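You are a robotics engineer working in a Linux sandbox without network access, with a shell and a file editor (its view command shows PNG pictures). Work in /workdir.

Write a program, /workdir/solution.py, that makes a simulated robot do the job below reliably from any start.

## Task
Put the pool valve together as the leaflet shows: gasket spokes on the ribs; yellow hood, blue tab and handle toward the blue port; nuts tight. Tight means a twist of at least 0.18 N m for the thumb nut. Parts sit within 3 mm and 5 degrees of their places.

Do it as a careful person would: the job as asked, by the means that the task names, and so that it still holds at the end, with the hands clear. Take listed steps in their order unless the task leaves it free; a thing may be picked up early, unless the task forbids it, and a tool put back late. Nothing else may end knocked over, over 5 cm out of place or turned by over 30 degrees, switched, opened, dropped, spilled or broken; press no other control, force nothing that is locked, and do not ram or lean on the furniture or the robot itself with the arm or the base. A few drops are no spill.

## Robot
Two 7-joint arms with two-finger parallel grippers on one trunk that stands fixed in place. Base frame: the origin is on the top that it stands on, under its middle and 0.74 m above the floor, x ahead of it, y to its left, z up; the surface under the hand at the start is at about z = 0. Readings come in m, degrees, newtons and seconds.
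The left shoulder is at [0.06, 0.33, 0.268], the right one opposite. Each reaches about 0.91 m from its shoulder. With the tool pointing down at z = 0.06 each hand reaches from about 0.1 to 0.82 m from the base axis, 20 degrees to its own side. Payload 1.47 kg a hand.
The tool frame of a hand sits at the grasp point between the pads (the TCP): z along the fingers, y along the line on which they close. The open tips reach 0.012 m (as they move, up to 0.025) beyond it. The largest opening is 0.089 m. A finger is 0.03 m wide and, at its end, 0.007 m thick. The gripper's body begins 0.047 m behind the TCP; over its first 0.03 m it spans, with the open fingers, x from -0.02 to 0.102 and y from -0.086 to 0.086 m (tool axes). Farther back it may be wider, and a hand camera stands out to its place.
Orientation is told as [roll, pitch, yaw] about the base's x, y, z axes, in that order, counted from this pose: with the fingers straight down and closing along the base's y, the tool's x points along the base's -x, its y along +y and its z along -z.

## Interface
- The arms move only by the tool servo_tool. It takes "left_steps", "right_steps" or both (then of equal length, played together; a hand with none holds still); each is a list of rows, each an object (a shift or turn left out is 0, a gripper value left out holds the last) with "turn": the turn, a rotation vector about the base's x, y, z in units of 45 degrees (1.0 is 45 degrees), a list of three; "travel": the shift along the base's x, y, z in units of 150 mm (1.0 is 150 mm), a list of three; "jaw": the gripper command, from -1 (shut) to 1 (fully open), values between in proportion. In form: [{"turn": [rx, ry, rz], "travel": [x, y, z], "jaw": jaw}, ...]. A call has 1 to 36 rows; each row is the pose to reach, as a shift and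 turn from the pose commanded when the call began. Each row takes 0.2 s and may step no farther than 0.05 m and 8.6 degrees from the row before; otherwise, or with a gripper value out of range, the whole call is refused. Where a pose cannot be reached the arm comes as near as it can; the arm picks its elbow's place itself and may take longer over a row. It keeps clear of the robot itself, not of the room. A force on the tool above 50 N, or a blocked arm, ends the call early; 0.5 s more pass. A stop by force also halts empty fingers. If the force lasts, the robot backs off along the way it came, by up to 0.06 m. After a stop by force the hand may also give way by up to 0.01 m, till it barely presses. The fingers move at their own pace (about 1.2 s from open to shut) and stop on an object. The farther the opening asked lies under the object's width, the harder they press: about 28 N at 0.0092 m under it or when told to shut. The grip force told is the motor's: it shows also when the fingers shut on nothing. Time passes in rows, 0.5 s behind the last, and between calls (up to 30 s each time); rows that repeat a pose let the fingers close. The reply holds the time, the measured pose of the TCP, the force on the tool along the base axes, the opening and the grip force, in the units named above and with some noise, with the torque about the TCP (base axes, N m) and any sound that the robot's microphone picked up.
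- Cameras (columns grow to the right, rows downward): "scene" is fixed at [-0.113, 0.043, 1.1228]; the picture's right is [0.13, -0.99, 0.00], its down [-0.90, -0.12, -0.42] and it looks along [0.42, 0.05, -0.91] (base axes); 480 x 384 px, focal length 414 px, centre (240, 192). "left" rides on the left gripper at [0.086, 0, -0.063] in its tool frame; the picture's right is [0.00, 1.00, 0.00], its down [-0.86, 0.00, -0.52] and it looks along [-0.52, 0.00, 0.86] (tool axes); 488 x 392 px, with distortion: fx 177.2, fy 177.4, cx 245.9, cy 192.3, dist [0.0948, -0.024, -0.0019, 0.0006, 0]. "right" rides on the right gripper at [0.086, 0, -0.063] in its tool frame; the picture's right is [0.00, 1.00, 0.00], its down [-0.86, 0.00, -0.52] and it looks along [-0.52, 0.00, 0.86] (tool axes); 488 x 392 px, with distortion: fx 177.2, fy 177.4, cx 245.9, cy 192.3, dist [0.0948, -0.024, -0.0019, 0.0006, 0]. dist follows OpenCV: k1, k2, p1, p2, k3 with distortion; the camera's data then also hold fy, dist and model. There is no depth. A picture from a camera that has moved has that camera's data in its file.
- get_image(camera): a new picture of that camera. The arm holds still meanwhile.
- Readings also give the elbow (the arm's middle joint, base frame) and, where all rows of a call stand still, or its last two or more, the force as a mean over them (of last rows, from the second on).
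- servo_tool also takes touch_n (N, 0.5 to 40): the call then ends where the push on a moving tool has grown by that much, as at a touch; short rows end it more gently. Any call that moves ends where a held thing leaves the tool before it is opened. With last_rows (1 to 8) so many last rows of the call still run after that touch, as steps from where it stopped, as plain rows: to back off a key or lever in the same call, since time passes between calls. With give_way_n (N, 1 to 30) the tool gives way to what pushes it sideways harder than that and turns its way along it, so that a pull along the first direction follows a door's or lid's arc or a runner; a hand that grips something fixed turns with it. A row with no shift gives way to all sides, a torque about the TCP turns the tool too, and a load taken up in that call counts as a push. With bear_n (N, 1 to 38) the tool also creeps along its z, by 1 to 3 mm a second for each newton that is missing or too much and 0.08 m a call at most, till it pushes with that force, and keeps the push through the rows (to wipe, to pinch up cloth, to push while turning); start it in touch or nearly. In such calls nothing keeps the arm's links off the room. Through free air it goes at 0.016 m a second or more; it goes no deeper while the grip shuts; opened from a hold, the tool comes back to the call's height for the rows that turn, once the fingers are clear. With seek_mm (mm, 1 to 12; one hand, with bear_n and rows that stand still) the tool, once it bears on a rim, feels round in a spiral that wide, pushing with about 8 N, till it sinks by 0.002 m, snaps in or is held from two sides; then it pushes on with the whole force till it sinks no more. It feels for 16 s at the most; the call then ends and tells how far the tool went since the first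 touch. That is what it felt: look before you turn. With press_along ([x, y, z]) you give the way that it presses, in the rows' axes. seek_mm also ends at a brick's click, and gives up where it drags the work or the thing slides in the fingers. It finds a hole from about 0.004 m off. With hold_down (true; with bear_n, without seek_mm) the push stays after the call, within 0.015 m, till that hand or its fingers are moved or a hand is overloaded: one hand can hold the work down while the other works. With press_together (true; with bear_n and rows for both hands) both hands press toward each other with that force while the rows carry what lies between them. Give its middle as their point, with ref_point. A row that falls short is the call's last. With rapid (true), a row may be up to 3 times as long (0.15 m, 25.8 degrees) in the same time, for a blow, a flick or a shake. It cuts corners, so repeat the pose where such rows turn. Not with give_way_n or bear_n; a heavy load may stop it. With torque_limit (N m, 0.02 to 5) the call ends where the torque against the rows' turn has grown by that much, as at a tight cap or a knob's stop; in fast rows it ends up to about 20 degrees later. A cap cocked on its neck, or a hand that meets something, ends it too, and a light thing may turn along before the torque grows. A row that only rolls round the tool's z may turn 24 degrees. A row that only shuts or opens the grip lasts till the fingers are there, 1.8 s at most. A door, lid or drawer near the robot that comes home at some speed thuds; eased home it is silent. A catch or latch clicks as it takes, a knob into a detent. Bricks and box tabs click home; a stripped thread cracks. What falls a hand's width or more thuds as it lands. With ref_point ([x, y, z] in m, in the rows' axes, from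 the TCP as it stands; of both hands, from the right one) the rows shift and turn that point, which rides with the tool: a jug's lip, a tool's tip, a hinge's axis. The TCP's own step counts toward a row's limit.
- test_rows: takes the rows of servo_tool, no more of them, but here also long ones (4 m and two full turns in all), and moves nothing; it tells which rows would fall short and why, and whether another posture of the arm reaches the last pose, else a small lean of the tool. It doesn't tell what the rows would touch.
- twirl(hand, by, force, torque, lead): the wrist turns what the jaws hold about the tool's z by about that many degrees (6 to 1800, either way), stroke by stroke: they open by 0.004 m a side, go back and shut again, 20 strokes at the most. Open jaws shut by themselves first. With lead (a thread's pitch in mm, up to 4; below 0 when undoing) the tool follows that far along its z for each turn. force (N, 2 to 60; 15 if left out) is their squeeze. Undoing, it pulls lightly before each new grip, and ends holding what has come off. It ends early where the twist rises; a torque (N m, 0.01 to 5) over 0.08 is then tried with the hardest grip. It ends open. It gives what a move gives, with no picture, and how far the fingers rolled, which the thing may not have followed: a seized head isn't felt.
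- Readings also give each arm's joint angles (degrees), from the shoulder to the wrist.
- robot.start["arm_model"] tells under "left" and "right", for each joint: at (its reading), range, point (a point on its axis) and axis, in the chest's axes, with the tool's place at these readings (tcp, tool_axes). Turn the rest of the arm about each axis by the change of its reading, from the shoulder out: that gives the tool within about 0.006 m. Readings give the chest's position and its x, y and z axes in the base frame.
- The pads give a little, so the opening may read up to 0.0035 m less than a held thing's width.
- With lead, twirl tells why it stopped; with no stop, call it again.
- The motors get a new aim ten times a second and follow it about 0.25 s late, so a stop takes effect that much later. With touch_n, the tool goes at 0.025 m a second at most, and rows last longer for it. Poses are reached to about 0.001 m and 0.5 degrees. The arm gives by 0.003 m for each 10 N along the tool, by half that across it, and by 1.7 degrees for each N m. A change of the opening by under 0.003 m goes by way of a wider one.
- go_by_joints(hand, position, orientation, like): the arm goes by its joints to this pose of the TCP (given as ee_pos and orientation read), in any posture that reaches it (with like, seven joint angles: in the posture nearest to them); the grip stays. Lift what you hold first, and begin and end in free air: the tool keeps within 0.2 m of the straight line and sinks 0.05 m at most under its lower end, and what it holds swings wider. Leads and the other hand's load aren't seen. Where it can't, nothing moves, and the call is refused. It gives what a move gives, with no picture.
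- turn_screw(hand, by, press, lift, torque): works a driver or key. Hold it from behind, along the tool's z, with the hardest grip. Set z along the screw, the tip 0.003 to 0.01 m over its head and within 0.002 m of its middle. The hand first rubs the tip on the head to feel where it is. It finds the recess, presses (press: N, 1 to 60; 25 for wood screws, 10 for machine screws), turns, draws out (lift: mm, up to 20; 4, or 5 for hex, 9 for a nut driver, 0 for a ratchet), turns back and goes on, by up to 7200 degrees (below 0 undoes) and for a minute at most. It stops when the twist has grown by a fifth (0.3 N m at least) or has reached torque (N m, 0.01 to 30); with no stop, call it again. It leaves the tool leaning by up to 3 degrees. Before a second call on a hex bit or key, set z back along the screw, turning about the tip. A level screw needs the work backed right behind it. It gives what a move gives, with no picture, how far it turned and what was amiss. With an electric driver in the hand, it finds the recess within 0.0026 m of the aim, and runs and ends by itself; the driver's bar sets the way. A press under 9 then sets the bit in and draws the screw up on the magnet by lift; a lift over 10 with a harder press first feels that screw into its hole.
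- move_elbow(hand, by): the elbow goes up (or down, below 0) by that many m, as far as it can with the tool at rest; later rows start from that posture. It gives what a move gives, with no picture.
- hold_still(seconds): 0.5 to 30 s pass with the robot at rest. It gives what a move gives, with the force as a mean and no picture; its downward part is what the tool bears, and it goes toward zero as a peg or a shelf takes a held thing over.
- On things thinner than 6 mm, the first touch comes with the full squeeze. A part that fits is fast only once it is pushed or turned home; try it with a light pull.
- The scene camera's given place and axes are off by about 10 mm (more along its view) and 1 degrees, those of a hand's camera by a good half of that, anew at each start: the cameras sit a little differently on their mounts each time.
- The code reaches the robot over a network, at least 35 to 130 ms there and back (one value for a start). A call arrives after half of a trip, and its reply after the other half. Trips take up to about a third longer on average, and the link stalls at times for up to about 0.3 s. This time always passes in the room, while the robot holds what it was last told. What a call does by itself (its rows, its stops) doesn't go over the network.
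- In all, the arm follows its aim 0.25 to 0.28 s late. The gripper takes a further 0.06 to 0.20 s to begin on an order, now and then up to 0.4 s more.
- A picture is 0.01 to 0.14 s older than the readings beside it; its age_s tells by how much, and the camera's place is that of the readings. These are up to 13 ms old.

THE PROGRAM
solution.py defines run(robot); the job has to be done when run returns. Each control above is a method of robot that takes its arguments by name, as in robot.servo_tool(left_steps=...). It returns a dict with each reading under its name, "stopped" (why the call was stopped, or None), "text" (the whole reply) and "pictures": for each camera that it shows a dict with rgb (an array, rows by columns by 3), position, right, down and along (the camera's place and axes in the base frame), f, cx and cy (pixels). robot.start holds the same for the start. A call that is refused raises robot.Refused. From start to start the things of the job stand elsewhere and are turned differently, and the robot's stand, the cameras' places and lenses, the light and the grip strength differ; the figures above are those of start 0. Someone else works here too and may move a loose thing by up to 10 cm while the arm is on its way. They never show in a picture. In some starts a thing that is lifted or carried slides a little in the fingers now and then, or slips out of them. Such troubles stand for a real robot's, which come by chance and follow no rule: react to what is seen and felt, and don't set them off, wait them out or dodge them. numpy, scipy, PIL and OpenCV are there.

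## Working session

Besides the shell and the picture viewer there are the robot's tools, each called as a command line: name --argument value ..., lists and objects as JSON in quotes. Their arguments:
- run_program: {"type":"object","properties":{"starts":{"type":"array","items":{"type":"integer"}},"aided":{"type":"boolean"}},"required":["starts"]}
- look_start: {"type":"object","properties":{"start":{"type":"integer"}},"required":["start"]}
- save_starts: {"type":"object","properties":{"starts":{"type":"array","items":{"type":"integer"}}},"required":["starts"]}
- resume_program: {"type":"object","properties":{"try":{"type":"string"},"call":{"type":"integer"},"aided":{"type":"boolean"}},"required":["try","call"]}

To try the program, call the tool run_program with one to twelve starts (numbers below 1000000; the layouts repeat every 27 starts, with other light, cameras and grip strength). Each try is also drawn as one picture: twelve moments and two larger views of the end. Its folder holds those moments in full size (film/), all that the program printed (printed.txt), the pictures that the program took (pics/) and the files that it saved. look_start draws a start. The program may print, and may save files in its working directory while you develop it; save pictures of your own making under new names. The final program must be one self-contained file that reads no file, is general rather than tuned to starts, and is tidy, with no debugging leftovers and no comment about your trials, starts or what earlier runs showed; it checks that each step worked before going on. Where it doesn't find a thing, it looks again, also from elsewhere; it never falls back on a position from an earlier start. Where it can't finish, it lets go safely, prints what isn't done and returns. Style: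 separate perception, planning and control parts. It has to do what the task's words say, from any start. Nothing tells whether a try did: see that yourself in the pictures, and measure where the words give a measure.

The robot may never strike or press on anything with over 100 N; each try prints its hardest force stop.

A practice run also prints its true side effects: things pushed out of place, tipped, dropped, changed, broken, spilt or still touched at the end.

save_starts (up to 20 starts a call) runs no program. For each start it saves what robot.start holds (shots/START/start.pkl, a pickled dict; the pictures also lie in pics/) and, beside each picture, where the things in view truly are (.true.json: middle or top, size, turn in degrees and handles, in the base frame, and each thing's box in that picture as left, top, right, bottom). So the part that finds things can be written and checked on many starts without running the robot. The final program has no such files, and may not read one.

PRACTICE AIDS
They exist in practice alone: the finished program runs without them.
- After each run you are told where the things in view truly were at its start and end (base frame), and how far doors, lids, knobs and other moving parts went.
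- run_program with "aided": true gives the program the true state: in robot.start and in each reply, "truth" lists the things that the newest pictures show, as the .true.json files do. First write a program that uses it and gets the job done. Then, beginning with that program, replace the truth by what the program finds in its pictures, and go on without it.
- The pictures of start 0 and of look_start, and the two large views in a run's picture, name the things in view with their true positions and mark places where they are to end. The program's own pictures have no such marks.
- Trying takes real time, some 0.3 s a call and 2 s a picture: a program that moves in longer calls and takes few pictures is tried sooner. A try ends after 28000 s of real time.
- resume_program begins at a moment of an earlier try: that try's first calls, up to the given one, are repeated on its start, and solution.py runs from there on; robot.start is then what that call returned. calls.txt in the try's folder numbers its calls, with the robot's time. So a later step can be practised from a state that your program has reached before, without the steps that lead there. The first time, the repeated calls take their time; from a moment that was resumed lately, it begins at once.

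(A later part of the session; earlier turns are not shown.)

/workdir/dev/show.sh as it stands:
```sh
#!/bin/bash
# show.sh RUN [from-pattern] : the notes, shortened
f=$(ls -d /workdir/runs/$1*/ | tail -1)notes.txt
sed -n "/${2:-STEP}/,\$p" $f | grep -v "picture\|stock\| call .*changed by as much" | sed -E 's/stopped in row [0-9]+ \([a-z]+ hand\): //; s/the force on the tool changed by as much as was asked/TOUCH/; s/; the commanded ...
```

run_program --starts '[80,85,100,102,83,91,86,92]' --aided true

```text
start 80: the program ran to its end; ended at 971 s after 561 calls; force stops 0; side effects: none; picture: runs/029_start80/film.png
truly, at the start (base frame, m): spoked gasket middle [0.295, 0.3, 0.016], turned 11.0 degrees; valve rotor middle [0.194, 0.54, 0.052], turned -91.0 degrees; thrust washer middle [0.459, 0.316, 0.003], turned 56.0 degrees; valve spring middle [0.329, 0.481, 0.012], turned 8.0 degrees; valve cover middle [0.312, -0.09, 0.021], turned -176.0 degrees; valve handle middle [0.475, 0.191, 0.013], turned 162.0 degrees; handle pin middle [0.346, -0.333, 0.018], turned -64.0 degrees; thumb nut middle [0.517, -0.166, 0.009], turned -47.0 degrees; thumb nut middle [0.253, -0.342, 0.009], turned 153.0 degrees; thumb nut middle [0.369, -0.231, 0.009], turned -162.0 degrees; thumb nut middle [0.593, -0.17, 0.009], turned 58.0 degrees; leaflet middle [0.679, 0.1, 0.133], turned -90.0 degrees; gasket rest middle [0.34, 0.31, 0.006], turned -90.0 degrees; handle rest middle [0.48, -0.074, 0.017], turned -90.0 degrees; pin holder middle [0.346, -0.333, 0.009], turned -64.0 degrees
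truly, at the end (base frame, m): valve rotor middle [0.34, 0.101, 0.097], turned -89.0 degrees; valve cover middle [0.34, 0.093, 0.106], turned -90.0 degrees; valve handle middle [0.342, 0.054, 0.123], turned -89.0 degrees; handle pin middle [0.335, 0.1, 0.138], turned -88.0 degrees; thumb nut middle [0.393, 0.047, 0.108], turned -17.0 degrees; thumb nut middle [0.287, 0.047, 0.108], turned 63.0 degrees; thumb nut middle [0.287, 0.153, 0.108], turned -52.0 degrees; thumb nut middle [0.393, 0.153, 0.101], turned -143.0 degrees; gasket rest middle [0.341, 0.31, 0.006], turned -90.0 degrees; handle rest middle [0.48, -0.074, 0.017], turned -90.0 degrees; leaflet middle [0.679, 0.1, 0.133], turned -90.0 degrees
Setback: let go on purpose.
Setback: the nut did not go in.
Setback: the handle did not go in.
Setback: let go on purpose.
Setback: the pin did not go in.
The valve is assembled.
END clock 971 real 1477

start 85: the program ran to its end; ended at 944 s after 544 calls; force stops 0; side effects: none; picture: runs/029_start85/film.png
truly, at the start (base frame, m): spoked gasket middle [0.524, 0.625, 0.004], turned -18.0 degrees; valve rotor middle [0.392, 0.405, 0.053], turned 172.0 degrees; thrust washer middle [0.399, 0.53, 0.003], turned -70.0 degrees; valve cover middle [0.185, -0.007, 0.021], turned -63.0 degrees; valve handle middle [0.472, 0.215, 0.013], turned 108.0 degrees; handle pin middle [0.37, -0.038, 0.018], turned -120.0 degrees; thumb nut middle [0.29, -0.267, 0.009], turned -41.0 degrees; thumb nut middle [0.144, -0.192, 0.009], turned 107.0 degrees; thumb nut middle [0.32, -0.188, 0.009], turned 40.0 degrees; thumb nut middle [0.248, -0.168, 0.009], turned 127.0 degrees; handle rest middle [0.43, 0.076, 0.017], turned -90.0 degrees;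 pin holder middle [0.37, -0.038, 0.009], turned -120.0 degrees; gasket rest middle [0.29, 0.46, 0.006], turned -90.0 degrees; leaflet middle [0.606, 0.254, 0.133], turned -84.0 degrees; rotor rest middle [0.29, 0.61, 0.011], turned -90.0 degrees
truly, at the end (base frame, m): valve rotor middle [0.291, 0.25, 0.097], turned -91.0 degrees; valve cover middle [0.291, 0.242, 0.106], turned -90.0 degrees; valve handle middle [0.291, 0.204, 0.123], turned -90.0 degrees; handle pin middle [0.286, 0.25, 0.139], turned -86.0 degrees; thumb nut middle [0.237, 0.197, 0.108], turned -32.0 degrees; thumb nut middle [0.343, 0.303, 0.107], turned 15.0 degrees; thumb nut middle [0.237, 0.303, 0.101], turned 175.0 degrees; thumb nut middle [0.343, 0.197, 0.108], turned 175.0 degrees; gasket rest middle [0.288, 0.46, 0.006], turned -92.0 degrees; handle rest middle [0.43, 0.076, 0.017], turned -90.0 degrees; pin holder middle [0.372, -0.038, 0.009], turned -119.0 degrees; leaflet middle [0.627, 0.26, 0.133], turned -80.0 degrees
Setback: the rotor slipped out of the fingers.
Setback: let go on purpose.
Setback: the nut slipped out of the fingers.
Setback: the handle is not held as planned.
Setback: let go on purpose.
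The valve is assembled.
END clock 944 real 1413

start 100: the program ran to its end; ended at 1051 s after 556 calls; force stops 0; side effects: none; picture: runs/029_start100/film.png
truly, at the start (base frame, m): spoked gasket middle [0.431, 0.304, 0.004], turned 66.0 degrees; valve rotor middle [0.238, 0.606, 0.052], turned 91.0 degrees; thrust washer middle [0.466, 0.057, 0.003], turned -141.0 degrees; valve spring middle [0.557, 0.411, 0.012], turned 41.0 degrees; valve cover middle [0.215, -0.082, 0.021], turned 92.0 degrees; valve handle middle [0.521, -0.13, 0.013], turned -45.0 degrees; handle pin middle [0.372, -0.204, 0.018], turned -101.0 degrees; thumb nut middle [0.157, 0.072, 0.009], turned 172.0 degrees; thumb nut middle [0.281, -0.217, 0.009], turned -39.0 degrees; thumb nut middle [0.286, -0.271, 0.009], turned 103.0 degrees; thumb nut middle [0.434, -0.292, 0.009], turned -9.0 degrees; pin holder middle [0.372, -0.204, 0.009], turned -101.0 degrees; leaflet middle [0.631, 0.143, 0.133], turned -88.0 degrees; handle rest middle [0.43, -0.024, 0.017], turned -90.0 degrees; gasket rest middle [0.29, 0.36, 0.006], turned -90.0 degrees
truly, at the end (base frame, m): valve rotor middle [0.289, 0.15, 0.097], turned -92.0 degrees; thrust washer middle [0.289, 0.151, 0.081], turned -32.0 degrees; valve spring middle [0.287, 0.151, 0.096], turned -92.0 degrees; valve cover middle [0.452, 0.568, 0.021], turned -151.0 degrees; valve handle middle [0.521, -0.13, 0.013], turned -45.0 degrees; handle pin middle [0.372, -0.204, 0.018], turned -101.0 degrees; thumb nut middle [0.157, 0.072, 0.009], turned 172.0 degrees; thumb nut middle [0.281, -0.217, 0.009], turned -39.0 degrees; thumb nut middle [0.286, -0.271, 0.009], turned 103.0 degrees; thumb nut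 middle [0.434, -0.292, 0.009], turned -9.0 degrees; rotor rest middle [0.26, 0.499, 0.011], turned -77.0 degrees; gasket rest middle [0.29, 0.36, 0.006], turned -90.0 degrees
Setback: there is no way to take the gasket as it seems to lie.
Setback: the gasket did not go in.
Setback: the gasket did not go in.
Setback: the rotor did not go in.
Setback: the rotor did not go in.
Setback: the washer did not go in.
Setback: the cover did not go in.
Setback: the cover did not go in.
Setback: the cover did not go in.
Setback: the cover did not go in.
Setback: the cover did not go in.
Setback: the cover did not go in.
Setback: the cover did not go in.
Stopped: too many setbacks with the cover. Not fitted: cover, nut, nut, nut, nut, handle, pin.
END clock 1050 real 2047

start 102: the program ran to its end; ended at 814 s after 430 calls; force stops 0; side effects: none; picture: runs/029_start102/film.png
truly, at the start (base frame, m): spoked gasket middle [0.282, 0.331, 0.016], turned -35.0 degrees; valve rotor middle [0.421, 0.562, 0.052], turned -127.0 degrees; thrust washer middle [0.108, 0.118, 0.003], turned 86.0 degrees; valve spring middle [0.423, 0.33, 0.012], turned 24.0 degrees; valve cover middle [0.295, -0.047, 0.021], turned 94.0 degrees; valve handle middle [0.484, -0.132, 0.013], turned 175.0 degrees; handle pin middle [0.418, -0.217, 0.018], turned -107.0 degrees; thumb nut middle [0.166, -0.151, 0.009], turned -172.0 degrees; thumb nut middle [0.396, -0.288, 0.009], turned -121.0 degrees; thumb nut middle [0.427, 0.157, 0.009], turned 118.0 degrees; thumb nut middle [0.22, -0.303, 0.009], turned 19.0 degrees; pin holder middle [0.418, -0.217, 0.009], turned -107.0 degrees; leaflet middle [0.61, 0.193, 0.133], turned -98.0 degrees; handle rest middle [0.43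, -0.024, 0.017], turned -90.0 degrees
truly, at the end (base frame, m): valve rotor middle [0.291, 0.15, 0.097], turned -90.0 degrees; valve cover middle [0.29, 0.143, 0.106], turned -90.0 degrees; valve handle middle [0.291, 0.104, 0.123], turned -90.0 degrees; handle pin middle [0.286, 0.15, 0.138], turned -91.0 degrees; thumb nut middle [0.237, 0.203, 0.108], turned -138.0 degrees; thumb nut middle [0.343, 0.203, 0.101], turned -98.0 degrees; thumb nut middle [0.343, 0.097, 0.108], turned 148.0 degrees; thumb nut middle [0.237, 0.097, 0.108], turned -40.0 degrees; gasket rest middle [0.285, 0.376, 0.006], turned -98.0 degrees; handle rest middle [0.43, -0.024, 0.017], turned -90.0 degrees; leaflet middle [0.61, 0.193, 0.133], turned -98.0 degrees
Setback: let go on purpose.
Setback: the handle did not go in.
Setback: let go on purpose.
The valve is assembled.
END clock 814 real 1225

start 83: the program ran to its end; ended at 849 s after 517 calls; force stops 0; side effects: none; picture: runs/029_start83/film.png
truly, at the start (base frame, m): spoked gasket middle [0.177, 0.148, 0.004], turned -147.0 degrees; valve rotor middle [0.233, 0.416, 0.052], turned -131.0 degrees; thrust washer middle [0.52, 0.24, 0.003], turned 132.0 degrees; valve spring middle [0.422, 0.104, 0.012], turned 114.0 degrees; valve cover middle [0.16, -0.135, 0.021], turned -84.0 degrees; valve handle middle [0.414, -0.081, 0.03], turned -113.0 degrees; handle pin middle [0.319, -0.271, 0.018], turned -59.0 degrees; thumb nut middle [0.275, -0.404, 0.009], turned -88.0 degrees; thumb nut middle [0.397, -0.428, 0.009], turned 121.0 degrees; thumb nut middle [0.201, -0.463, 0.009], turned 141.0 degrees; thumb nut middle [0.159, -0.529, 0.009], turned -114.0 degrees; handle rest middle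 [0.432, -0.039, 0.017], turned -113.0 degrees; leaflet middle [0.613, -0.044, 0.133], turned -89.0 degrees; pin holder middle [0.319, -0.271, 0.009], turned -59.0 degrees; gasket rest middle [0.29, 0.21, 0.006], turned -90.0 degrees
truly, at the end (base frame, m): valve rotor middle [0.29, 0.0, 0.097], turned -90.0 degrees; valve cover middle [0.289, -0.008, 0.106], turned -90.0 degrees; valve handle middle [0.291, -0.046, 0.123], turned -90.0 degrees; handle pin middle [0.285, 0.0, 0.139], turned -95.0 degrees; thumb nut middle [0.343, -0.053, 0.101], turned -48.0 degrees; thumb nut middle [0.237, 0.053, 0.108], turned -161.0 degrees; thumb nut middle [0.343, 0.053, 0.108], turned -129.0 degrees; thumb nut middle [0.237, -0.053, 0.108], turned 4.0 degrees; handle rest middle [0.432, -0.039, 0.017], turned -113.0 degrees; gasket rest middle [0.29, 0.21, 0.006], turned -90.0 degrees; pin holder middle [0.318, -0.27, 0.009], turned -59.0 degrees; leaflet middle [0.613, -0.044, 0.133], turned -89.0 degrees; rotor rest middle [0.291, 0.334, 0.011], turned -69.0 degrees
Setback: the gasket did not go in.
Setback: the fingers missed the nut.
Setback: let go on purpose.
Setback: the handle did not go in.
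Setback: let go on purpose.
The valve is assembled.
END clock 849 real 1282

start 91: the program ran to its end; ended at 875 s after 481 calls; force stops 0; side effects: none; picture: runs/029_start91/film.png
truly, at the start (base frame, m): spoked gasket middle [0.428, 0.125, 0.004], turned -171.0 degrees; valve rotor middle [0.091, 0.195, 0.052], turned -105.0 degrees; thrust washer middle [0.48, 0.278, 0.003], turned -77.0 degrees; valve spring middle [0.185, 0.047, 0.012], turned -61.0 degrees; valve cover middle [0.253, -0.258, 0.021], turned 79.0 degrees; valve handle middle [0.453, -0.301, 0.013], turned 175.0 degrees; handle pin middle [0.421, -0.383, 0.018], turned -94.0 degrees; thumb nut middle [0.496, -0.377, 0.009], turned 47.0 degrees; thumb nut middle [0.337, -0.45, 0.009], turned -56.0 degrees; thumb nut middle [0.204, -0.471, 0.009], turned -152.0 degrees; thumb nut middle [0.434, -0.489, 0.009], turned -100.0 degrees; leaflet middle [0.639, -0.037, 0.133], turned -92.0 degrees; pin holder middle [0.421, -0.383, 0.009], turned -94.0 degrees; handle rest middle [0.43, -0.224, 0.017], turned -90.0 degrees; gasket rest middle [0.29, 0.16, 0.006], turned -90.0 degrees
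truly, at the end (base frame, m): valve rotor middle [0.29, -0.05, 0.097], turned -90.0 degrees; valve cover middle [0.29, -0.059, 0.106], turned -90.0 degrees; valve handle middle [0.29, -0.095, 0.123], turned -91.0 degrees; handle pin middle [0.229, -0.086, 0.101], turned 73.0 degrees; thumb nut middle [0.343, -0.103, 0.101], turned 75.0 degrees; thumb nut middle [0.237, 0.003, 0.108], turned 37.0 degrees; thumb nut middle [0.343, 0.003, 0.108], turned -63.0 degrees; thumb nut middle [0.237, -0.103, 0.108], turned -24.0 degrees; gasket rest middle [0.29, 0.16, 0.006], turned -90.0 degrees; handle rest middle [0.43, -0.224, 0.017], turned -90.0 degrees; rotor rest middle [0.164, 0.214, 0.011], turned -73.0 degrees; leaflet middle [0.639, -0.037, 0.133], turned -92.0 degrees
Setback: the left arm has no clear way.
Setback: let go on purpose.
Setback: let go on purpose.
Stopped: the pin is nowhere to be seen. Not fitted: pin.
END clock 875 real 1210

start 86: the program ran to its end; ended at 1024 s after 604 calls; force stops 0; side effects: none; picture: runs/029_start86/film.png
truly, at the start (base frame, m): spoked gasket middle [0.388, 0.387, 0.007], turned -84.0 degrees; valve rotor middle [0.154, 0.617, 0.054], turned 177.0 degrees; thrust washer middle [0.332, 0.399, 0.003], turned 76.0 degrees; valve spring middle [0.429, 0.548, 0.012], turned 90.0 degrees; valve cover middle [0.22, -0.018, 0.021], turned -85.0 degrees; valve handle middle [0.387, 0.128, 0.013], turned 141.0 degrees; handle pin middle [0.452, -0.113, 0.018], turned -104.0 degrees; thumb nut middle [0.074, -0.229, 0.009], turned -8.0 degrees; thumb nut middle [0.223, -0.338, 0.009], turned 129.0 degrees; thumb nut middle [0.461, -0.176, 0.009], turned 97.0 degrees; thumb nut middle [0.06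, -0.131, 0.009], turned -70.0 degrees; leaflet middle [0.578, 0.191, 0.133], turned -91.0 degrees; handle rest middle [0.38, 0.026, 0.017], turned -90.0 degrees; pin holder middle [0.452, -0.113, 0.009], turned -104.0 degrees; gasket rest middle [0.24, 0.41, 0.006], turned -90.0 degrees
truly, at the end (base frame, m): valve rotor middle [0.241, 0.2, 0.097], turned -90.0 degrees; valve cover middle [0.24, 0.193, 0.106], turned -90.0 degrees; valve handle middle [0.242, 0.154, 0.123], turned -90.0 degrees; handle pin middle [0.236, 0.2, 0.138], turned -90.0 degrees; thumb nut middle [0.118, 0.439, 0.012], turned 59.0 degrees; thumb nut middle [0.187, 0.147, 0.101], turned 118.0 degrees; thumb nut middle [0.293, 0.253, 0.108], turned 127.0 degrees; thumb nut middle [0.293, 0.147, 0.108], turned -72.0 degrees; gasket rest middle [0.24, 0.41, 0.006], turned -90.0 degrees; handle rest middle [0.38, 0.026, 0.017], turned -90.0 degrees; leaflet middle [0.578, 0.191, 0.133], turned -91.0 degrees
Setback: let go on purpose.
Setback: let go on purpose.
Setback: the fingers missed the pin.
Setback: the fingers missed the pin.
Setback: the pin did not go in.
Setback: the handle did not go in.
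The valve is assembled.
END clock 1024 real 1530

start 92: the program ran to its end; ended at 847 s after 492 calls; force stops 0; side effects: none; picture: runs/029_start92/film.png
truly, at the start (base frame, m): spoked gasket middle [0.395, -0.007, 0.01], turned -5.0 degrees; valve rotor middle [0.231, 0.211, 0.052], turned -49.0 degrees; thrust washer middle [0.427, -0.164, 0.003], turned 11.0 degrees; valve spring middle [0.182, -0.068, 0.012], turned 92.0 degrees; valve cover middle [0.074, -0.488, 0.021], turned 176.0 degrees; valve handle middle [0.45, -0.256, 0.022], turned -148.0 degrees; handle pin middle [0.392, -0.525, 0.018], turned -81.0 degrees; thumb nut middle [0.19, -0.362, 0.009], turned -84.0 degrees; thumb nut middle [0.107, -0.627, 0.009], turned 57.0 degrees; thumb nut middle [0.485, -0.39, 0.009], turned 161.0 degrees; thumb nut middle [0.299, -0.453, 0.009], turned 40.0 degrees; leaflet middle [0.631, -0.246, 0.133], turned -93.0 degrees; gasket rest middle [0.29, -0.04, 0.006], turned -90.0 degrees; handle rest middle [0.43, -0.424, 0.017], turned -90.0 degrees
truly, at the end (base frame, m): valve rotor middle [0.291, -0.25, 0.097], turned -91.0 degrees; valve cover middle [0.29, -0.258, 0.106], turned -90.0 degrees; valve handle middle [0.291, -0.297, 0.123], turned -91.0 degrees; handle pin middle [0.286, -0.25, 0.138], turned -91.0 degrees; thumb nut middle [0.343, -0.303, 0.108], turned -23.0 degrees; thumb nut middle [0.237, -0.303, 0.101], turned 129.0 degrees; thumb nut middle [0.343, -0.197, 0.108], turned 133.0 degrees; thumb nut middle [0.237, -0.197, 0.108], turned -175.0 degrees; gasket rest middle [0.29, -0.04, 0.006], turned -90.0 degrees; handle rest middle [0.43, -0.424, 0.017], turned -90.0 degrees; pin holder middle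 [0.393, -0.525, 0.009], turned -81.0 degrees; leaflet middle [0.631, -0.246, 0.133], turned -93.0 degrees
Setback: the cover did not go in.
Setback: the nut slipped out of the fingers.
Setback: the nut slipped out of the fingers.
Setback: the nut did not go in.
Setback: let go on purpose.
The valve is assembled.
END clock 847 real 1325
```

```bash
cd /workdir && grep -h "calibrated" runs/029_*/notes.txt runs/028_*/notes.txt | cut -c1-100; grep "stock\|find\|calibrated" runs/029_start100/notes.txt | head -20 | cut -c1-150; W=150 dev/show.sh 029_start100 "STEP 0" "travel\|settled\|before\|loose\|regard" | sed -E 's/(insert \[[^]]*\]) \[[^]]*\]/\1/' | awk '!(/insert/ && $0==p){print} {p=$0}' | head -40
```

```text
  75.1 calibrated 0.1813 (285.9 152.0 -0.0 y-89.1 t0.0) 
  74.4 calibrated 0.383 (290.0 150.0 -0.0 y-90.1 t0.0) 
  72.5 calibrated 0.5048 (340.0 100.0 0.0 y-89.5 t0.0) 
  68.4 calibrated 0.4503 (289.9 0.0 -0.0 y-89.8 t0.0) 
  70.3 calibrated 0.4829 (290.1 250.0 0.0 y-89.5 t0.0) 
  75.0 calibrated 0.4654 (240.1 199.9 -0.0 y-89.9 t0.0) 
  70.0 calibrated 0.4493 (290.0 -50.1 -0.0 y-90.4 t0.0) 
  71.0 calibrated 0.4341 (290.0 -250.0 -0.0 y-89.6 t0.0) 
  72.2 calibrated 0.4624 (340.0 100.0 0.0 y-90.3 t0.0) 
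  68.0 calibrated 0.5611 (290.0 99.9 -0.0 y-90.2 t0.0) 
  66.4 calibrated 0.4427 (340.0 100.0 -0.0 y-90.5 t0.0) 
  67.0 calibrated 0.5298 (340.1 200.0 0.0 y-90.2 t0.0) 
  68.5 calibrated 0.4817 (340.1 199.8 -0.0 y-90.2 t0.0) 
  69.1 calibrated 0.505 (340.0 99.9 0.0 y-90.3 t0.0) 
  67.3 calibrated 0.4553 (340.1 100.0 -0.0 y-90.4 t0.0) 
  76.2 calibrated 0.5615 (340.0 99.9 -0.0 y-90.1 t0.0) 
  67.0 calibrated 0.4723 (340.1 -0.0 -0.0 y-90.2 t0.0) 
  67.7 calibrated 0.5099 (340.1 100.0 -0.0 y-90.2 t0.0) 
  66.2 calibrated 0.4767 (340.0 -49.9 -0.0 y-90.0 t0.0) 
  69.4 calibrated 0.5139 (340.1 99.9 -0.0 y-90.3 t0.0) 
  29.3 stock leaflet 0.56 (637.3 117.6 1.8 y-85.3 t2.6) 
  29.3 stock body 0.66 (283.0 152.6 -1.0 y-89.6 t3.7) 
  75.1 calibrated 0.1813 (285.9 152.0 -0.0 y-89.1 t0.0) 
  75.1 stock cover 0.68 (221.4 -88.7 1.2 y92.5 t1.4) | err [6.2 1.  0.6] true y92 t0
  75.1 stock rotor 0.71 (233.9 591.4 18.2 y89.9 t16.1) | err [-4.3 -4.3  1.7] true y91 t16
  75.1 stock gasket 0.59 (427.2 305.4 -1.5 y7.0 t0.6) | err [-3.9  1.4 -1.5] true y66 t0
  75.1 stock handle 0.89 (485.9 -98.0 6.2 y-43.8 t92.7) | err [ 1.   2.8 -6.5] true y-45 t90
  75.1 stock nut 0.61 (162.7 70.9 3.9 y-0.0 t0.4) | err [ 5.6 -1.1  3.4] true y172 t0
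  75.1 stock nut 0.6 (433.9 -291.6 0.2 y-0.0 t0.3) | err [-0.1  0.4 -0.3] true y-9 t0
  75.1 stock nut 0.58 (285.8 -273.7 -0.3 y-0.0 t0.8) | err [-0.3 -2.5 -0.8] true y103 t0
  75.1 stock nut 0.46 (281.2 -219.3 -1.5 y0.0 t1.6) | err [ 0.4 -2.2 -2. ] true y-39 t0
  75.1 stock spring 0.64 (553.3 415.6 0.1 y0.0 t2.4) | err [-3.6  4.1  0.1] true y41 t0
  75.1 stock washer 0.59 (468.6 59.3 -0.4 y-0.0 t4.0) | err [ 2.4  2.4 -0.5] true y-141 t0
  75.1 stock pin 0.54 (365.3 -202.6 17.1 y74.7 t88.4) | err [ 0.9 -0.6 -0.7] true y-101 t90
 104.1 find gasket [0.4271 0.3054 0.0025] 0.6868 (430.6 304.2 3.8 y7.1 t0.5) | err [-0.4  0.3  3.8] true y66 t0
 75.1 STEP 0 gasket after call 46 
 75.1 SETBACK there is no way to take the gasket as it seems to lie 
 104.1 find gasket [0.4271 0.3054 0.0025] 0.6868 (430.6 304.2 3.8 y7.1 t0.5) | err [-0.4 0.3 3.8] true y66 t0
 104.1 choose gasket (430.6 304.2 3.8 y7.1 t0.5) to_seat 1.873 left (460.1 308.0 30.2 y7.1 t179.5) | err [-0.4 0.3 3.8] true y66 t0
 112.1 track gasket 0.7811 (430.7 304.0 1.8 y7.3 t0.3) 2 | err [-0.3 -0. 1.8] true y66 t0
 122.2 at grip [1.15 0.52 1.3 ] 
 123.5 clasp gasket 0.0067 0.0071 [-0.01 0.03 0.29] 
 128.8 final gasket (287.0 152.1 118.0 y-27.8 t0.7) | err [0.1 0.1 0. ] true y31 t0
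 131.6 insert [0.48 -0.6 44.02] [0.4 -0.5 0.1] 
 133.5 insert [-0.11 1.45 35.93] [-0.1 0.8 -0.2] TOUCH 
 134.7 final gasket (285.9 153.3 86.0 y-28.8 t0.2) | err [-0.1 0.3 -0. ] true y30 t1
 134.7 insert [0.01 1.36 35.99] [-0.16 0.05 -0.18] 
 136.7 insert [0.07 0.71 35.69] [0.6 0. -0.3] TOUCH 
 136.7 SETBACK the gasket did not go in 
 141.9 final gasket (288.8 151.6 120.0 y-29.0 t0.3) | err [-0.2 -0.4 1. ] true y30 t0
 145.7 insert [0.14 0.09 43.17] [0.2 -0.5 -0.2] 
 147.5 insert [-0.73 0.17 36.13] [0.3 -0.1 0.4] TOUCH 
 148.7 final gasket (285.1 152.1 86.1 y-29.0 t0.2) | err [0.2 0.1 0.1] true y30 t1
 148.7 insert [-0.73 0.18 36.14] [-0.26 0.01 0.32] 
 150.7 insert [-0.68 0.21 35. ] [0. 0. -0.4] TOUCH 
 155.9 call 91 servo_tool it sank and bears again, or is held from two sides [] 
 155.9 insert [-0.25 0.11 25.48] [0.95 -0.11 5.13] it sank and bears again, or is held from two sides 
 158.0 insert [1.23 -0.73 23.38] [1.8 -1.9 0.5] TOUCH 
 158.0 SETBACK the gasket did not go in 
 165.8 final gasket (418.1 534.9 60.1 y29.8 t3.2) | err [0.2 0.1 0. ] true y89 t3
 172.8 choose gasket (419.5 541.3 0.9 y30.4 t0.2) to_seat 1.616 left (445.5 556.5 26.9 y30.4 t179.8) | err [1.6 6.3 -59.1] true y89 t3
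 181.3 track gasket 0.878 (419.2 541.2 1.7 y30.6 t0.1) 2 | err [0.2 -0.8 1.7] true y89 t0
 190.8 at grip [-0.3 1.38 -0.19] 
 192.1 clasp gasket 0.0069 0.0071 [0.2 -0.01 0.12] 
 198.5 final gasket (288.5 153.7 119.6 y-27.8 t0.7) | err [-0.5 -0.3 0.6] true y31 t0
 201.4 insert [-0.28 -0.55 43.81] [-0.2 0. -0.8] 
 203.2 insert [-1.2 0.42 36.26] [0.7 0. 0.1] TOUCH 
 204.5 final gasket (284.8 152.1 86.4 y-29.0 t0.2) | err [-0.2 0.1 0.4] true y30 t1
 204.5 insert [-1.08 0.17 36.4 ] [0.03 -0.17 -0.18] 
 206.5 insert [0.04 -0.57 35.76] [-0.3 0.7 0.5] TOUCH 
 212.8 call 125 servo_tool it sank and bears again, or is held from two sides [] 
 212.8 insert [2.83 -1.64 -0.14] [0.58 -0.39 3.74] it sank and bears again, or is held from two sides 
 219.0 INSPECT gasket 0.9582 (287.9 151.1 51.0 y-29.6 t0.7) [2.43 0.92] 1 | err [-1.1 1. 1. ] true y29 t0
 219.0 STEP 1 rotor after call 130 
 219.0 choose rotor (233.9 591.4 18.2 y89.9 t16.1) to_seat 1.41 left (233.3 617.8 109.3 y89.9 t163.9) | err [-4.3 -4.3 1.7] true y91 t16
```

```bash
cd /workdir; ls; wc -l src/*.py; ls runs | tail -20; cat dev/build.py; cat dev/show.sh
```

```text
dev
o.png
pics
runs
shots
solution.py
src
start0
   221 src/a_geometry.py
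   126 src/b_models.py
   210 src/c_view.py
   237 src/d_search.py
   178 src/e_scene.py
   207 src/f_reach.py
   360 src/g_plan.py
   136 src/h_arm.py
   205 src/i_workplace.py
   348 src/j_job.py
  2228 total
028_start62
028_start63
028_start66
028_start67
028_start68
028_start70
028_start72
028_start76
028_start77
028_start78
028_start79
028_start80
029_start100
029_start102
029_start80
029_start83
029_start85
029_start86
029_start91
029_start92
import glob,sys,re
src=''.join(open(f).read()+'\n' for f in sorted(glob.glob('/workdir/src/[a-z]_*.py')))
if 'final' in sys.argv:
    import ast
    lines=src.split('\n'); drop=set()
    for n in ast.walk(ast.parse(src)):
        if isinstance(n,ast.Expr) and isinstance(n.value,ast.Call) and getattr(n.value.func,'id','')=='note': drop|=set(range(n.lineno-1,n.end_lineno))
    src='\n'.join(l for i,l in enumerate(lines) if i not in drop).rstrip()+'\n'
else:
    for extra in sys.argv[1:]:
        if extra.startswith('resume='):
            run,call=extra[7:].split(':'); src+='RESUME=%r\n'%glob.glob(f'/workdir/runs/{run}*/state_{call}.pkl')[0]
        elif extra=='noscrew': src+='SKIP_SCREW=True\n'
        elif extra.startswith('cap='): src+='CAP=%s\n'%extra[4:]
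        elif extra.startswith('stop='): src+='STOP_AT=%s\n'%extra[5:]
        else: src+=open(extra).read()
    src+=open('/workdir/dev/devtail.py').read()
compile(src,'solution.py','exec'); open('/workdir/solution.py','w').write(src); print(len(src.split('\n')),'lines')
#!/bin/bash
# show.sh RUN [from-pattern] : the notes, shortened
f=$(ls -d /workdir/runs/$1*/ | tail -1)notes.txt
sed -n "/${2:-STEP}/,\$p" $f | grep -v "picture\|stock\| call .*changed by as much" | sed -E 's/stopped in row [0-9]+ \([a-z]+ hand\): //; s/the force on the tool changed by as much as was asked/TOUCH/; s/; the commanded pose.*(got|one)//; s/ +/ /g; s/\[ /[/g; s/ None//' | grep -v "${3:-zzzz}" | cut -c1-${W:-230}
```

```bash
cd /workdir; cat src/e_scene.py
```

```text
# ======================================================================================
# Perception: what is where
# ======================================================================================

STOCK = {"leaflet": 1, "body": 1, "cover": 1, "rotor": 1, "gasket": 1, "handle": 1, "nut": 4, "washer": 1, "spring": 1, "pin": 1}
LOOK_ALIKES = (("leaflet",), ("body",), ("cover",), ("rotor",), ("gasket",), ("handle",), ("nut",), ("washer", "spring", "pin"))
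FAINT = 0.3
VALVE_FLOORS = (0.058, 0.085)


class Thing:
    """A thing at its last known pose, with the near views that show it there.

    `misses` lists the tool poses at which the fingers failed to take it, `doubts` counts the signs
    that it is not held as supposed, and `returns` how often it was put down again for that.
    """

    def __init__(self, kind, pose):
        self.kind, self.pose, self.views, self.misses = kind, kind.canonical(pose), [], []
        self.placed, self.astray, self.doubts, self.returns = False, False, 0, 0

    @property
    def corners(self):
        return self.pose(self.kind.shape.corners)

    @property
    def middle(self):
        return self.pose(self.kind.shape.middle)


class Scene:
    """The things found so far, each where it was last seen."""

    def __init__(self, shoulders):
        self.fixtures = [(POLE, Pose())] + [(ARM_BASE, upright(*shoulder[:2])) for shoulder in shoulders]
        self.things, self.mistakes, self.walls, self.table = [], [], [], None

    def all(self, name):
        return [thing for thing in self.things if thing.kind.name == name]

    def one(self, name):
        return self.all(name)[0]

    def missing(self, names=STOCK):
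        return [name for name in names if len(self.all(name)) < STOCK[name]]

    def loose(self, name=None):
        return [thing for thing in self.things if not thing.placed and thing.kind.name not in ("body", "leaflet")
                and name in (None, thing.kind.name)]

    def riders(self, thing):
        """The small loose things that lie on top of a large one."""
        def rides(other):
            around = other.middle + other.kind.shape.radius * np.c_[PROBES[::10], np.zeros(50)] * 0.7
            below = np.vstack([around - depth * Z for depth in (0.004, 0.008, 0.012, 0.016)])
            higher = thing.pose.inv(other.middle)[2] > 0.006 and thing.pose.tilt < 45
            return higher and thing.kind.shape.distance(thing.pose.inv(below)).min() < 0

        return [other for other in self.loose() if other.kind.shape.small and not thing.kind.shape.small and rides(other)]

    def over_valve(self, place, margin=0.0):
        return any(np.linalg.norm((place - body.pose.p)[:2]) < 0.09 + margin for body in self.all("body"))

    def solids(self, *without):
        return self.fixtures + [(thing.kind.shape, thing.pose) for thing in self.things if thing not in without]

    def fence_in(self):
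        """Sets bounds at the table's two ends, beyond which other furniture may stand."""
        low, high = self.table.span
        self.walls = [(WALL, upright(0, high)), (WALL, upright(0, low, yaw=180))]

    def finder(self, views, *without):
        return Finder(views, self.solids(*without), self.table)

    def take_stock(self, views, names=STOCK, box=WORK_AREA):
        """Adds those of the missing things that the views show."""
        for group in LOOK_ALIKES:
            sightings = [(rating, Thing(KINDS[name], pose)) for name in self.missing(names) if name in group
                         for rating, pose in self.finder(views).search(KINDS[name], box, STOCK[name] - len(self.all(name)))]
            for rating, thing in sorted(sightings, key=by_score, reverse=True):
                taken = any(np.linalg.norm(thing.middle - other.middle) < 0.02 for other in self.things
                            if other.kind.name in group)
                if rating > FAINT and not taken and self.missing([thing.kind.name]):
                    note("stock", thing.kind.name, round(rating, 2), thing.pose)
                    self.things.append(thing)

    def trust(self, kind, pose):
        """Less than 1 where such a thing was supposed before and then not found, and 0 where one is fitted or cannot be."""
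        middle = pose(kind.shape.middle)
        fitted = any(thing.placed and np.linalg.norm(middle - thing.middle) < 0.025 for thing in self.all(kind.name))
        if fitted or any(np.linalg.norm((middle - at.p)[:2]) < 0.09 for _, at in self.fixtures):
            return 0.0
        return 0.8 ** sum(wrong is kind and np.linalg.norm(middle - at) < 0.015 for wrong, at in self.mistakes)

    def sightings(self, views, kind, place):
        """(rating, pose) of things of a kind round a place, on the table or, if the place is up there, on the valve."""
        found = self.finder(views).search(kind, square(place, 0.2)) if views else []
        if views and self.over_valve(place, 0.04) and place[2] > RESTS_TOP:
            box = square(self.one("body").pose.p, 0.1)
            found += [(rating * ramp(rating, 0.3, 0.65), pose) for floor in VALVE_FLOORS
                      for rating, pose in self.finder(views).search(kind, box, 1, floor) if self.over_valve(pose(kind.shape.middle))]
        return [(rating * self.trust(kind, pose), pose) for rating, pose in found]

    def track(self, thing, *views):
        """Finds a thing anew with further near views; gives the rating.

        If the newest view alone shows it better elsewhere, it was moved after the others were taken.
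        """
        kind, eye = thing.kind, views[-1].eye.p
        thing.views = thing.views[-2:] + list(views)
        rating, pose = self.finder(thing.views, thing).follow(kind, thing.pose)
        for fresh in (list(views), [views[-1]]):
            if rating < kind.sure + 0.1 and len(fresh) < len(thing.views):
                newer, moved = self.finder(fresh, thing).follow(kind, thing.pose)
                aside = np.cross(moved(kind.shape.middle) - thing.middle, unit(thing.middle - eye))
                if newer > rating + 0.1 and np.linalg.norm(aside) > 0.008:
                    rating, pose, thing.views = newer, moved, fresh
        note("  track", kind.name, rating, pose, len(thing.views))
        if rating > FAINT:
            thing.pose = kind.canonical(pose)
        return rating

    def refit_held(self, thing, pinch, views, way):
        """Places anew a thing that the first view's hand holds at its point `pinch`; gives the share of edges found.

        It may have slid or swung, and the cover may have spun. One view tells a small thing's distance
        poorly, so its shift is taken to lie mostly along `way`.
        """
        shape, pivot, closing = thing.kind.shape, thing.pose(pinch), views[0].tool.R[:, 1]
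        across = unit(np.cross(closing, way))
        axes = np.c_[across, closing, np.cross(across, closing)]

        def best(guesses, slack):
            return max((fit(shape, guess, views, stiffness(slack, axes), self.solids(thing), THOROUGH) for guess in guesses),
                       key=itemgetter(1))

        snug = (0.5, 0.3, 2, 0.7, 0.3 if shape is PIN else 2, 0.7)
        pose, support = best([thing.pose], snug)
        slid, firmer = best([thing.pose.shifted(-slide * MM * Z).turned(rotation(closing, swing), pivot)
                             for slide, swing in ((0, 0), (5, 0), (10, 0), (2, -10), (2, 10))], (4, 0.3, 4, 1, 8, 1))
        note("  before", thing.kind.name, thing.pose)
        note("  regard", thing.kind.name, pose, support)
        note("   loose", thing.kind.name, slid, firmer)
        pose = slid if firmer > 1.2 * support else pose
        if shape is COVER:
            spun, spun_support = best([pose @ upright(0, 0, 0, turn) for turn in range(-12, 13, 2)], snug)
            note("    spun", thing.kind.name, spun, spun_support)
            pose, firmer = (spun, spun_support) if spun.apart(pose)[1] > 2 else (pose, firmer)
        if shape.small and len(views) == 1:
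            sight = unit(pose(shape.middle) - views[0].eye.p)
            weighted = (sight @ axes * (16, 16, 1)) @ axes.T
            pose = pose.shifted(sight * np.clip(weighted @ (pivot - pose(pinch)) / (weighted @ sight), -3 * MM, 3 * MM))
        note("   final", thing.kind.name, pose)
        thing.pose = pose
        return max(support, firmer)

    def forget(self, thing):
        self.things.remove(thing)
        self.mistakes.append((thing.kind, thing.middle))

    def refit_leaflet(self, views):
        """Places the leaflet anew, erring toward the work; its panels look alike, so its whole length is scanned."""
        leaflet = self.one("leaflet")
        finder, pose = self.finder(views, leaflet), upright(*leaflet.pose.p[:2], 0, leaflet.pose.yaw)
        pose = max((pose @ Pose(along * X) for along in np.linspace(-0.2, 0.2, 27)),
                   key=lambda slid: finder.agreement(leaflet.kind, slid)[0])
        near = finder.nearest(LEAFLET, pose.p, 6)
        guess = near.best_shift(leaflet.kind, pose, 0.02)[1]
        pose = near.sight(leaflet.kind, guess, stiffness((15, 15, 0.1, 0.05, 0.05, 5)), (6, 4, 2.5, 1.5))[1]
        leaflet.pose = pose.shifted(-0.004 * pose.R[:, 1])

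    def calibrate(self, views):
        """Fits the valve body and the cameras' mounts together; gives the share of edges found."""
        body, cameras = self.one("body"), list({id(view.camera): view.camera for view in views}.values())
        body.pose, support = fit(BODY, upright(*body.pose.p[:2], 0, body.pose.yaw), views,
                                 stiffness((10, 10, 0.02, 0.01, 0.01, 5)), self.solids(body), (5, 3, 2, 1.2, 0.8, 0.7), cameras)
        return support
```

```bash
cd /workdir; cat src/i_workplace.py
```

```text
# ======================================================================================
# Control: both arms, and looking about
# ======================================================================================


class Unfinished(Exception):
    """The job cannot go on."""


class Workplace:
    """Moves the arms among the things, and keeps the scene up to date."""

    def __init__(self, robot):
        self.robot = robot
        self.arms = [Arm(robot, side) for side in ("left", "right")]
        self.scene = Scene([arm.linkage.shoulder for arm in self.arms])

    def other(self, arm):
        return self.arms[arm is self.arms[0]]

    def station(self, arm, heading, radius=0.4, height=0.3):
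        """A pose on a circle round the arm's base, looking back toward it; the upper arm stands nearly upright."""
        heading *= arm.outward
        return facing((*(arm.linkage.shoulder[:2] + polar(radius, heading)), height), heading + 180, 5)

    def parking(self, arm):
        """A pose so high that the other arm can work underneath."""
        return self.station(arm, 10, 0.34, 0.56)

    def obstacles(self, arm, *without):
        """What an arm has to keep clear of, apart from the other arm's moving links."""
        own, other = (upright(*each.linkage.shoulder[:2]) for each in (arm, self.other(arm)))
        return self.scene.solids(*without) + self.scene.walls + [(OWN_COLUMN, own), (OTHER_COLUMN, other)]

    def planner(self, arm, *without):
        """A planner for one arm, with the other one parked."""
        other = self.other(arm)
        parked = self.parking(other)
        cloud = arm_cloud(other.linkage, other.linkage.solve([parked])[0][0], parked, FULL_GAP)
        return Planner(arm.linkage, self.obstacles(arm, *without) + [cloud], self.scene.table, arm.shortfalls)

    def routes(self, thing, seat):
        return Routes({arm: self.planner(arm, thing) for arm in self.arms}, thing, seat)

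    def travel(self, arm, goal, alone=True):
        """Swings a hand to a pose in free air; if it is to work alone, the other arm parks first."""
        other = self.other(arm)
        if alone:
            self.park(other)
        obstacles = self.obstacles(arm, arm.held) + [arm_cloud(other.linkage, other.joints, other.tool, other.gap)]
        load = arm.grip.tool.inv(arm.held.kind.shape.corners) if arm.held else np.zeros((0, 3))
        gap = arm.gap if arm.held else max(arm.gap, (arm.jaw + 1) / 2 * FULL_GAP)
        way = way_between(arm.linkage, arm.tool, goal, gap, load, obstacles)
        if way is None or goal.tilt < 110 or hand_clearances([goal], gap, obstacles)[0] < 0:
            arm.shortfalls.append(goal)
            raise Setback(f"the {arm.side} arm has no clear way")
        if arm.linkage.winding(arm.joints, arm.tool) > (2 if arm.held else 1):
            height = 0.3 if arm.held else 0.25
            if arm.move(raised(way[0], height)) and arm.go_by_joints(raised(way[-2], height)):
                way = way[-2:]
        arm.move(*way, speed=0.24)
        note("travel", arm.side, goal, np.round(arm.tool.apart(goal), 4), arm.joints.round(), arm.linkage.solve([goal])[0][0].round(), arm.stopped)
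        shift, turn = arm.tool.apart(goal)
        if shift > 0.008 or turn > 4:
            arm.shortfalls.append(goal)
            raise Setback(f"the {arm.side} arm did not get to its pose")

    def park(self, arm):
        if arm.tool.apart(self.parking(arm))[0] > 0.03:
            self.travel(arm, self.parking(arm), alone=False)

    def look_from(self, arm, poses):
        """A list with the view from the easiest of some poses; empty if the arm gets to none."""
        pose = self.planner(arm).best_look(poses)
        if pose is None:
            return []
        arm.aim_fingers(FULL_GAP)
        try:
            self.travel(arm, pose)
        except Setback:
            return []
        return [arm.look()]

    def sweep(self):
        """Views of the whole table; each hand goes outward only as far as it has seen the table reach."""
        views = []
        for arm in sorted(self.arms, key=lambda arm: arm.outward * arm.tool.p[1]):
            own = [View(self.robot.start["pictures"][arm.side], arm.camera, arm.tool, arm.gap)]
            for heading in (-30, 5, 40):
                station = self.station(arm, heading)
                if heading < 0 or self.scene.table.inside(station(CAMERA.p)) > 0.12:
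                    with suppress(Setback):
                        self.travel(arm, station, alone=False)
                    own.append(arm.look())
                    arm.camera.find_mount(own)
                    arm.camera.learn_tint(own)
                    self.scene.table = Table(views + own, self.scene.solids())
            views += own
            with suppress(Setback):
                self.park(arm)
        self.scene.fence_in()
        return views

    def circle(self, arm, centre):
        """Near views of a place from four sides."""
        out = centre - arm.linkage.shoulder
        heading, views = np.degrees(np.arctan2(out[1], out[0])) + 180, []
        for turn, pitch in ((135, 0), (45, -15), (-45, 10), (-135, 25))[::int(arm.outward)]:
            views += self.look_from(arm, [aimed_at(centre, 0.19, heading + turn * share, tip)
                                          for share in (1, 1.15) for tip in (pitch, 15, 30)])
        return views

    def look_over(self, place, distance):
        """Views of a place from two sides, by the nearer arm if it can get there."""
        for arm in sorted(self.arms, key=lambda arm: np.linalg.norm(place - arm.linkage.shoulder)):
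            out = place - arm.linkage.shoulder
            heading, views = np.degrees(np.arctan2(out[1], out[0])) + 180, []
            for side in (-1, 1):
                views += self.look_from(arm, [aimed_at(place, distance, heading + side * turn, pitch)
                                              for pitch in (10, -10, 25) for turn in (60, 30, 100)])
            if views:
                return views
        return []

    def find(self, name, near=()):
        """Looks for a missing thing round the places `near`, then round the valve, all over the table and on the valve."""
        scene, kind, best = self.scene, KINDS[name], (FAINT, None)
        low, high = scene.table.span
        spread = [np.array([x, y, 0.0]) for x in (0.45, 0.2) for y in np.linspace(low + 0.2, high - 0.2, 5)]
        known = [*near, *(body.pose.p for body in scene.all("body"))]
        spread.sort(key=lambda place: np.linalg.norm(place - known[0]) if known else 0)
        for place in known + spread + [body.middle for body in scene.all("body")]:
            views = self.look_over(np.array([*place[:2], 0.06 * scene.over_valve(place)]), 0.26)
            rating, pose = max(scene.sightings(views, kind, place), key=by_score, default=(0, None))
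            note("find", name, place, rating, pose)
            if rating > 0.7 * FAINT:
                thing = Thing(kind, pose)
                closer = self.look_over(thing.middle, 0.16 + kind.shape.radius / 2) if rating < kind.sure else []
                if closer:
                    rating = scene.track(thing, *closer) * scene.trust(kind, thing.pose)
                best = max(best, (rating, thing), key=by_score)
            if best[0] > 0.8 * kind.sure:
                break
        if best[1] is None:
            raise Unfinished(f"the {name} is nowhere to be seen")
        scene.things.append(best[1])

    def survey(self):
        """Finds the valve body, sets the cameras right by it, and finds the parts."""
        scene, views = self.scene, self.sweep()
        scene.take_stock(views, ("leaflet", "body"))
        for name in scene.missing(("leaflet", "body")):
            self.find(name)
        scene.refit_leaflet(views)
        centre = scene.one("body").pose((0, 0, 0.07))
        close = [view for arm in self.arms[::-1] for view in self.circle(arm, centre)]
        note("calibrated", scene.calibrate(close), scene.one("body").pose)
        views += close
        scene.refit_leaflet(views)
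        scene.table = Table(views, scene.solids())
        scene.take_stock(views)

    def close_in(self, arm, thing, grip):
        """Looks at a thing from beside and from over its grip; False if it turns out to lie otherwise than supposed."""
        over = drawn_back(thing.pose @ grip.tool, HOVER)
        j7 = arm.linkage.solve([over])[0][0, 6]
        views = self.look_from(arm, [over @ upright(0, 0, -0.01, -turn * np.sign(j7 + 1e-6))
                                     for turn in (80, 55, -80, -55) if abs(abs(j7) - turn) < 165])
        if hand_clearances([over], FULL_GAP, self.obstacles(arm))[0] > 0.004:
            arm.aim_fingers(FULL_GAP)
        else:
            arm.set_fingers(grip.opening)
        self.travel(arm, over)
        if self.scene.track(thing, *views, arm.look()) < FAINT:
            thing.astray = True
            raise Setback(f"the {thing.kind.name} is not where it was seen")
        shift, turn = over.apart(drawn_back(thing.pose @ grip.tool, HOVER))
        return shift < 0.015 and turn < 10 and np.isfinite(self.planner(arm, thing).pick_costs(thing, [grip])[0])

    def regard(self, arm, *helpers, way=-Z):
        """Corrects by a look how the held thing sits in the fingers; gives the share of its edges that were found."""
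        views = [looker.look() for looker in (arm, *helpers)]
        support = self.scene.refit_held(arm.held, arm.grip.point, views, way)
        arm.grip.tool = arm.held.pose.inv @ arm.tool
        return support

    def judge(self, views, thing, seat, *limits):
        """Whether the views show a part on its seat; if not, notes where it seems to be."""
        rating, pose = self.scene.finder(views, thing).sight(thing.kind, thing.pose, stiffness((2, 2, 3, 2, 2, 5)), THOROUGH)
        note("INSPECT", thing.kind.name, rating, pose, np.multiply(seat.miss(pose), (1e3, 1)), len(views))
        good = rating > FAINT and seat.fits(pose, *limits)
        if not good and len(views) > 1:
            thing.pose = thing.kind.canonical(pose)
        return good

    def inspect(self, arm, thing, seat):
        """Whether a part sits on its seat; where the first look leaves doubt, a second one decides."""
        arm.set_fingers(FULL_GAP)
        views = [arm.look()]
        if self.judge(views, thing, seat, 0.003, 2.5):
            return True
        views += self.look_from(arm, [facing((*seat.pose.p[:2], 0.2), arm.tool.yaw + 180 + turn)
                                      for turn in (90, -90, 60, -60, 130, -130)])
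        return self.judge(views, thing, seat)
```

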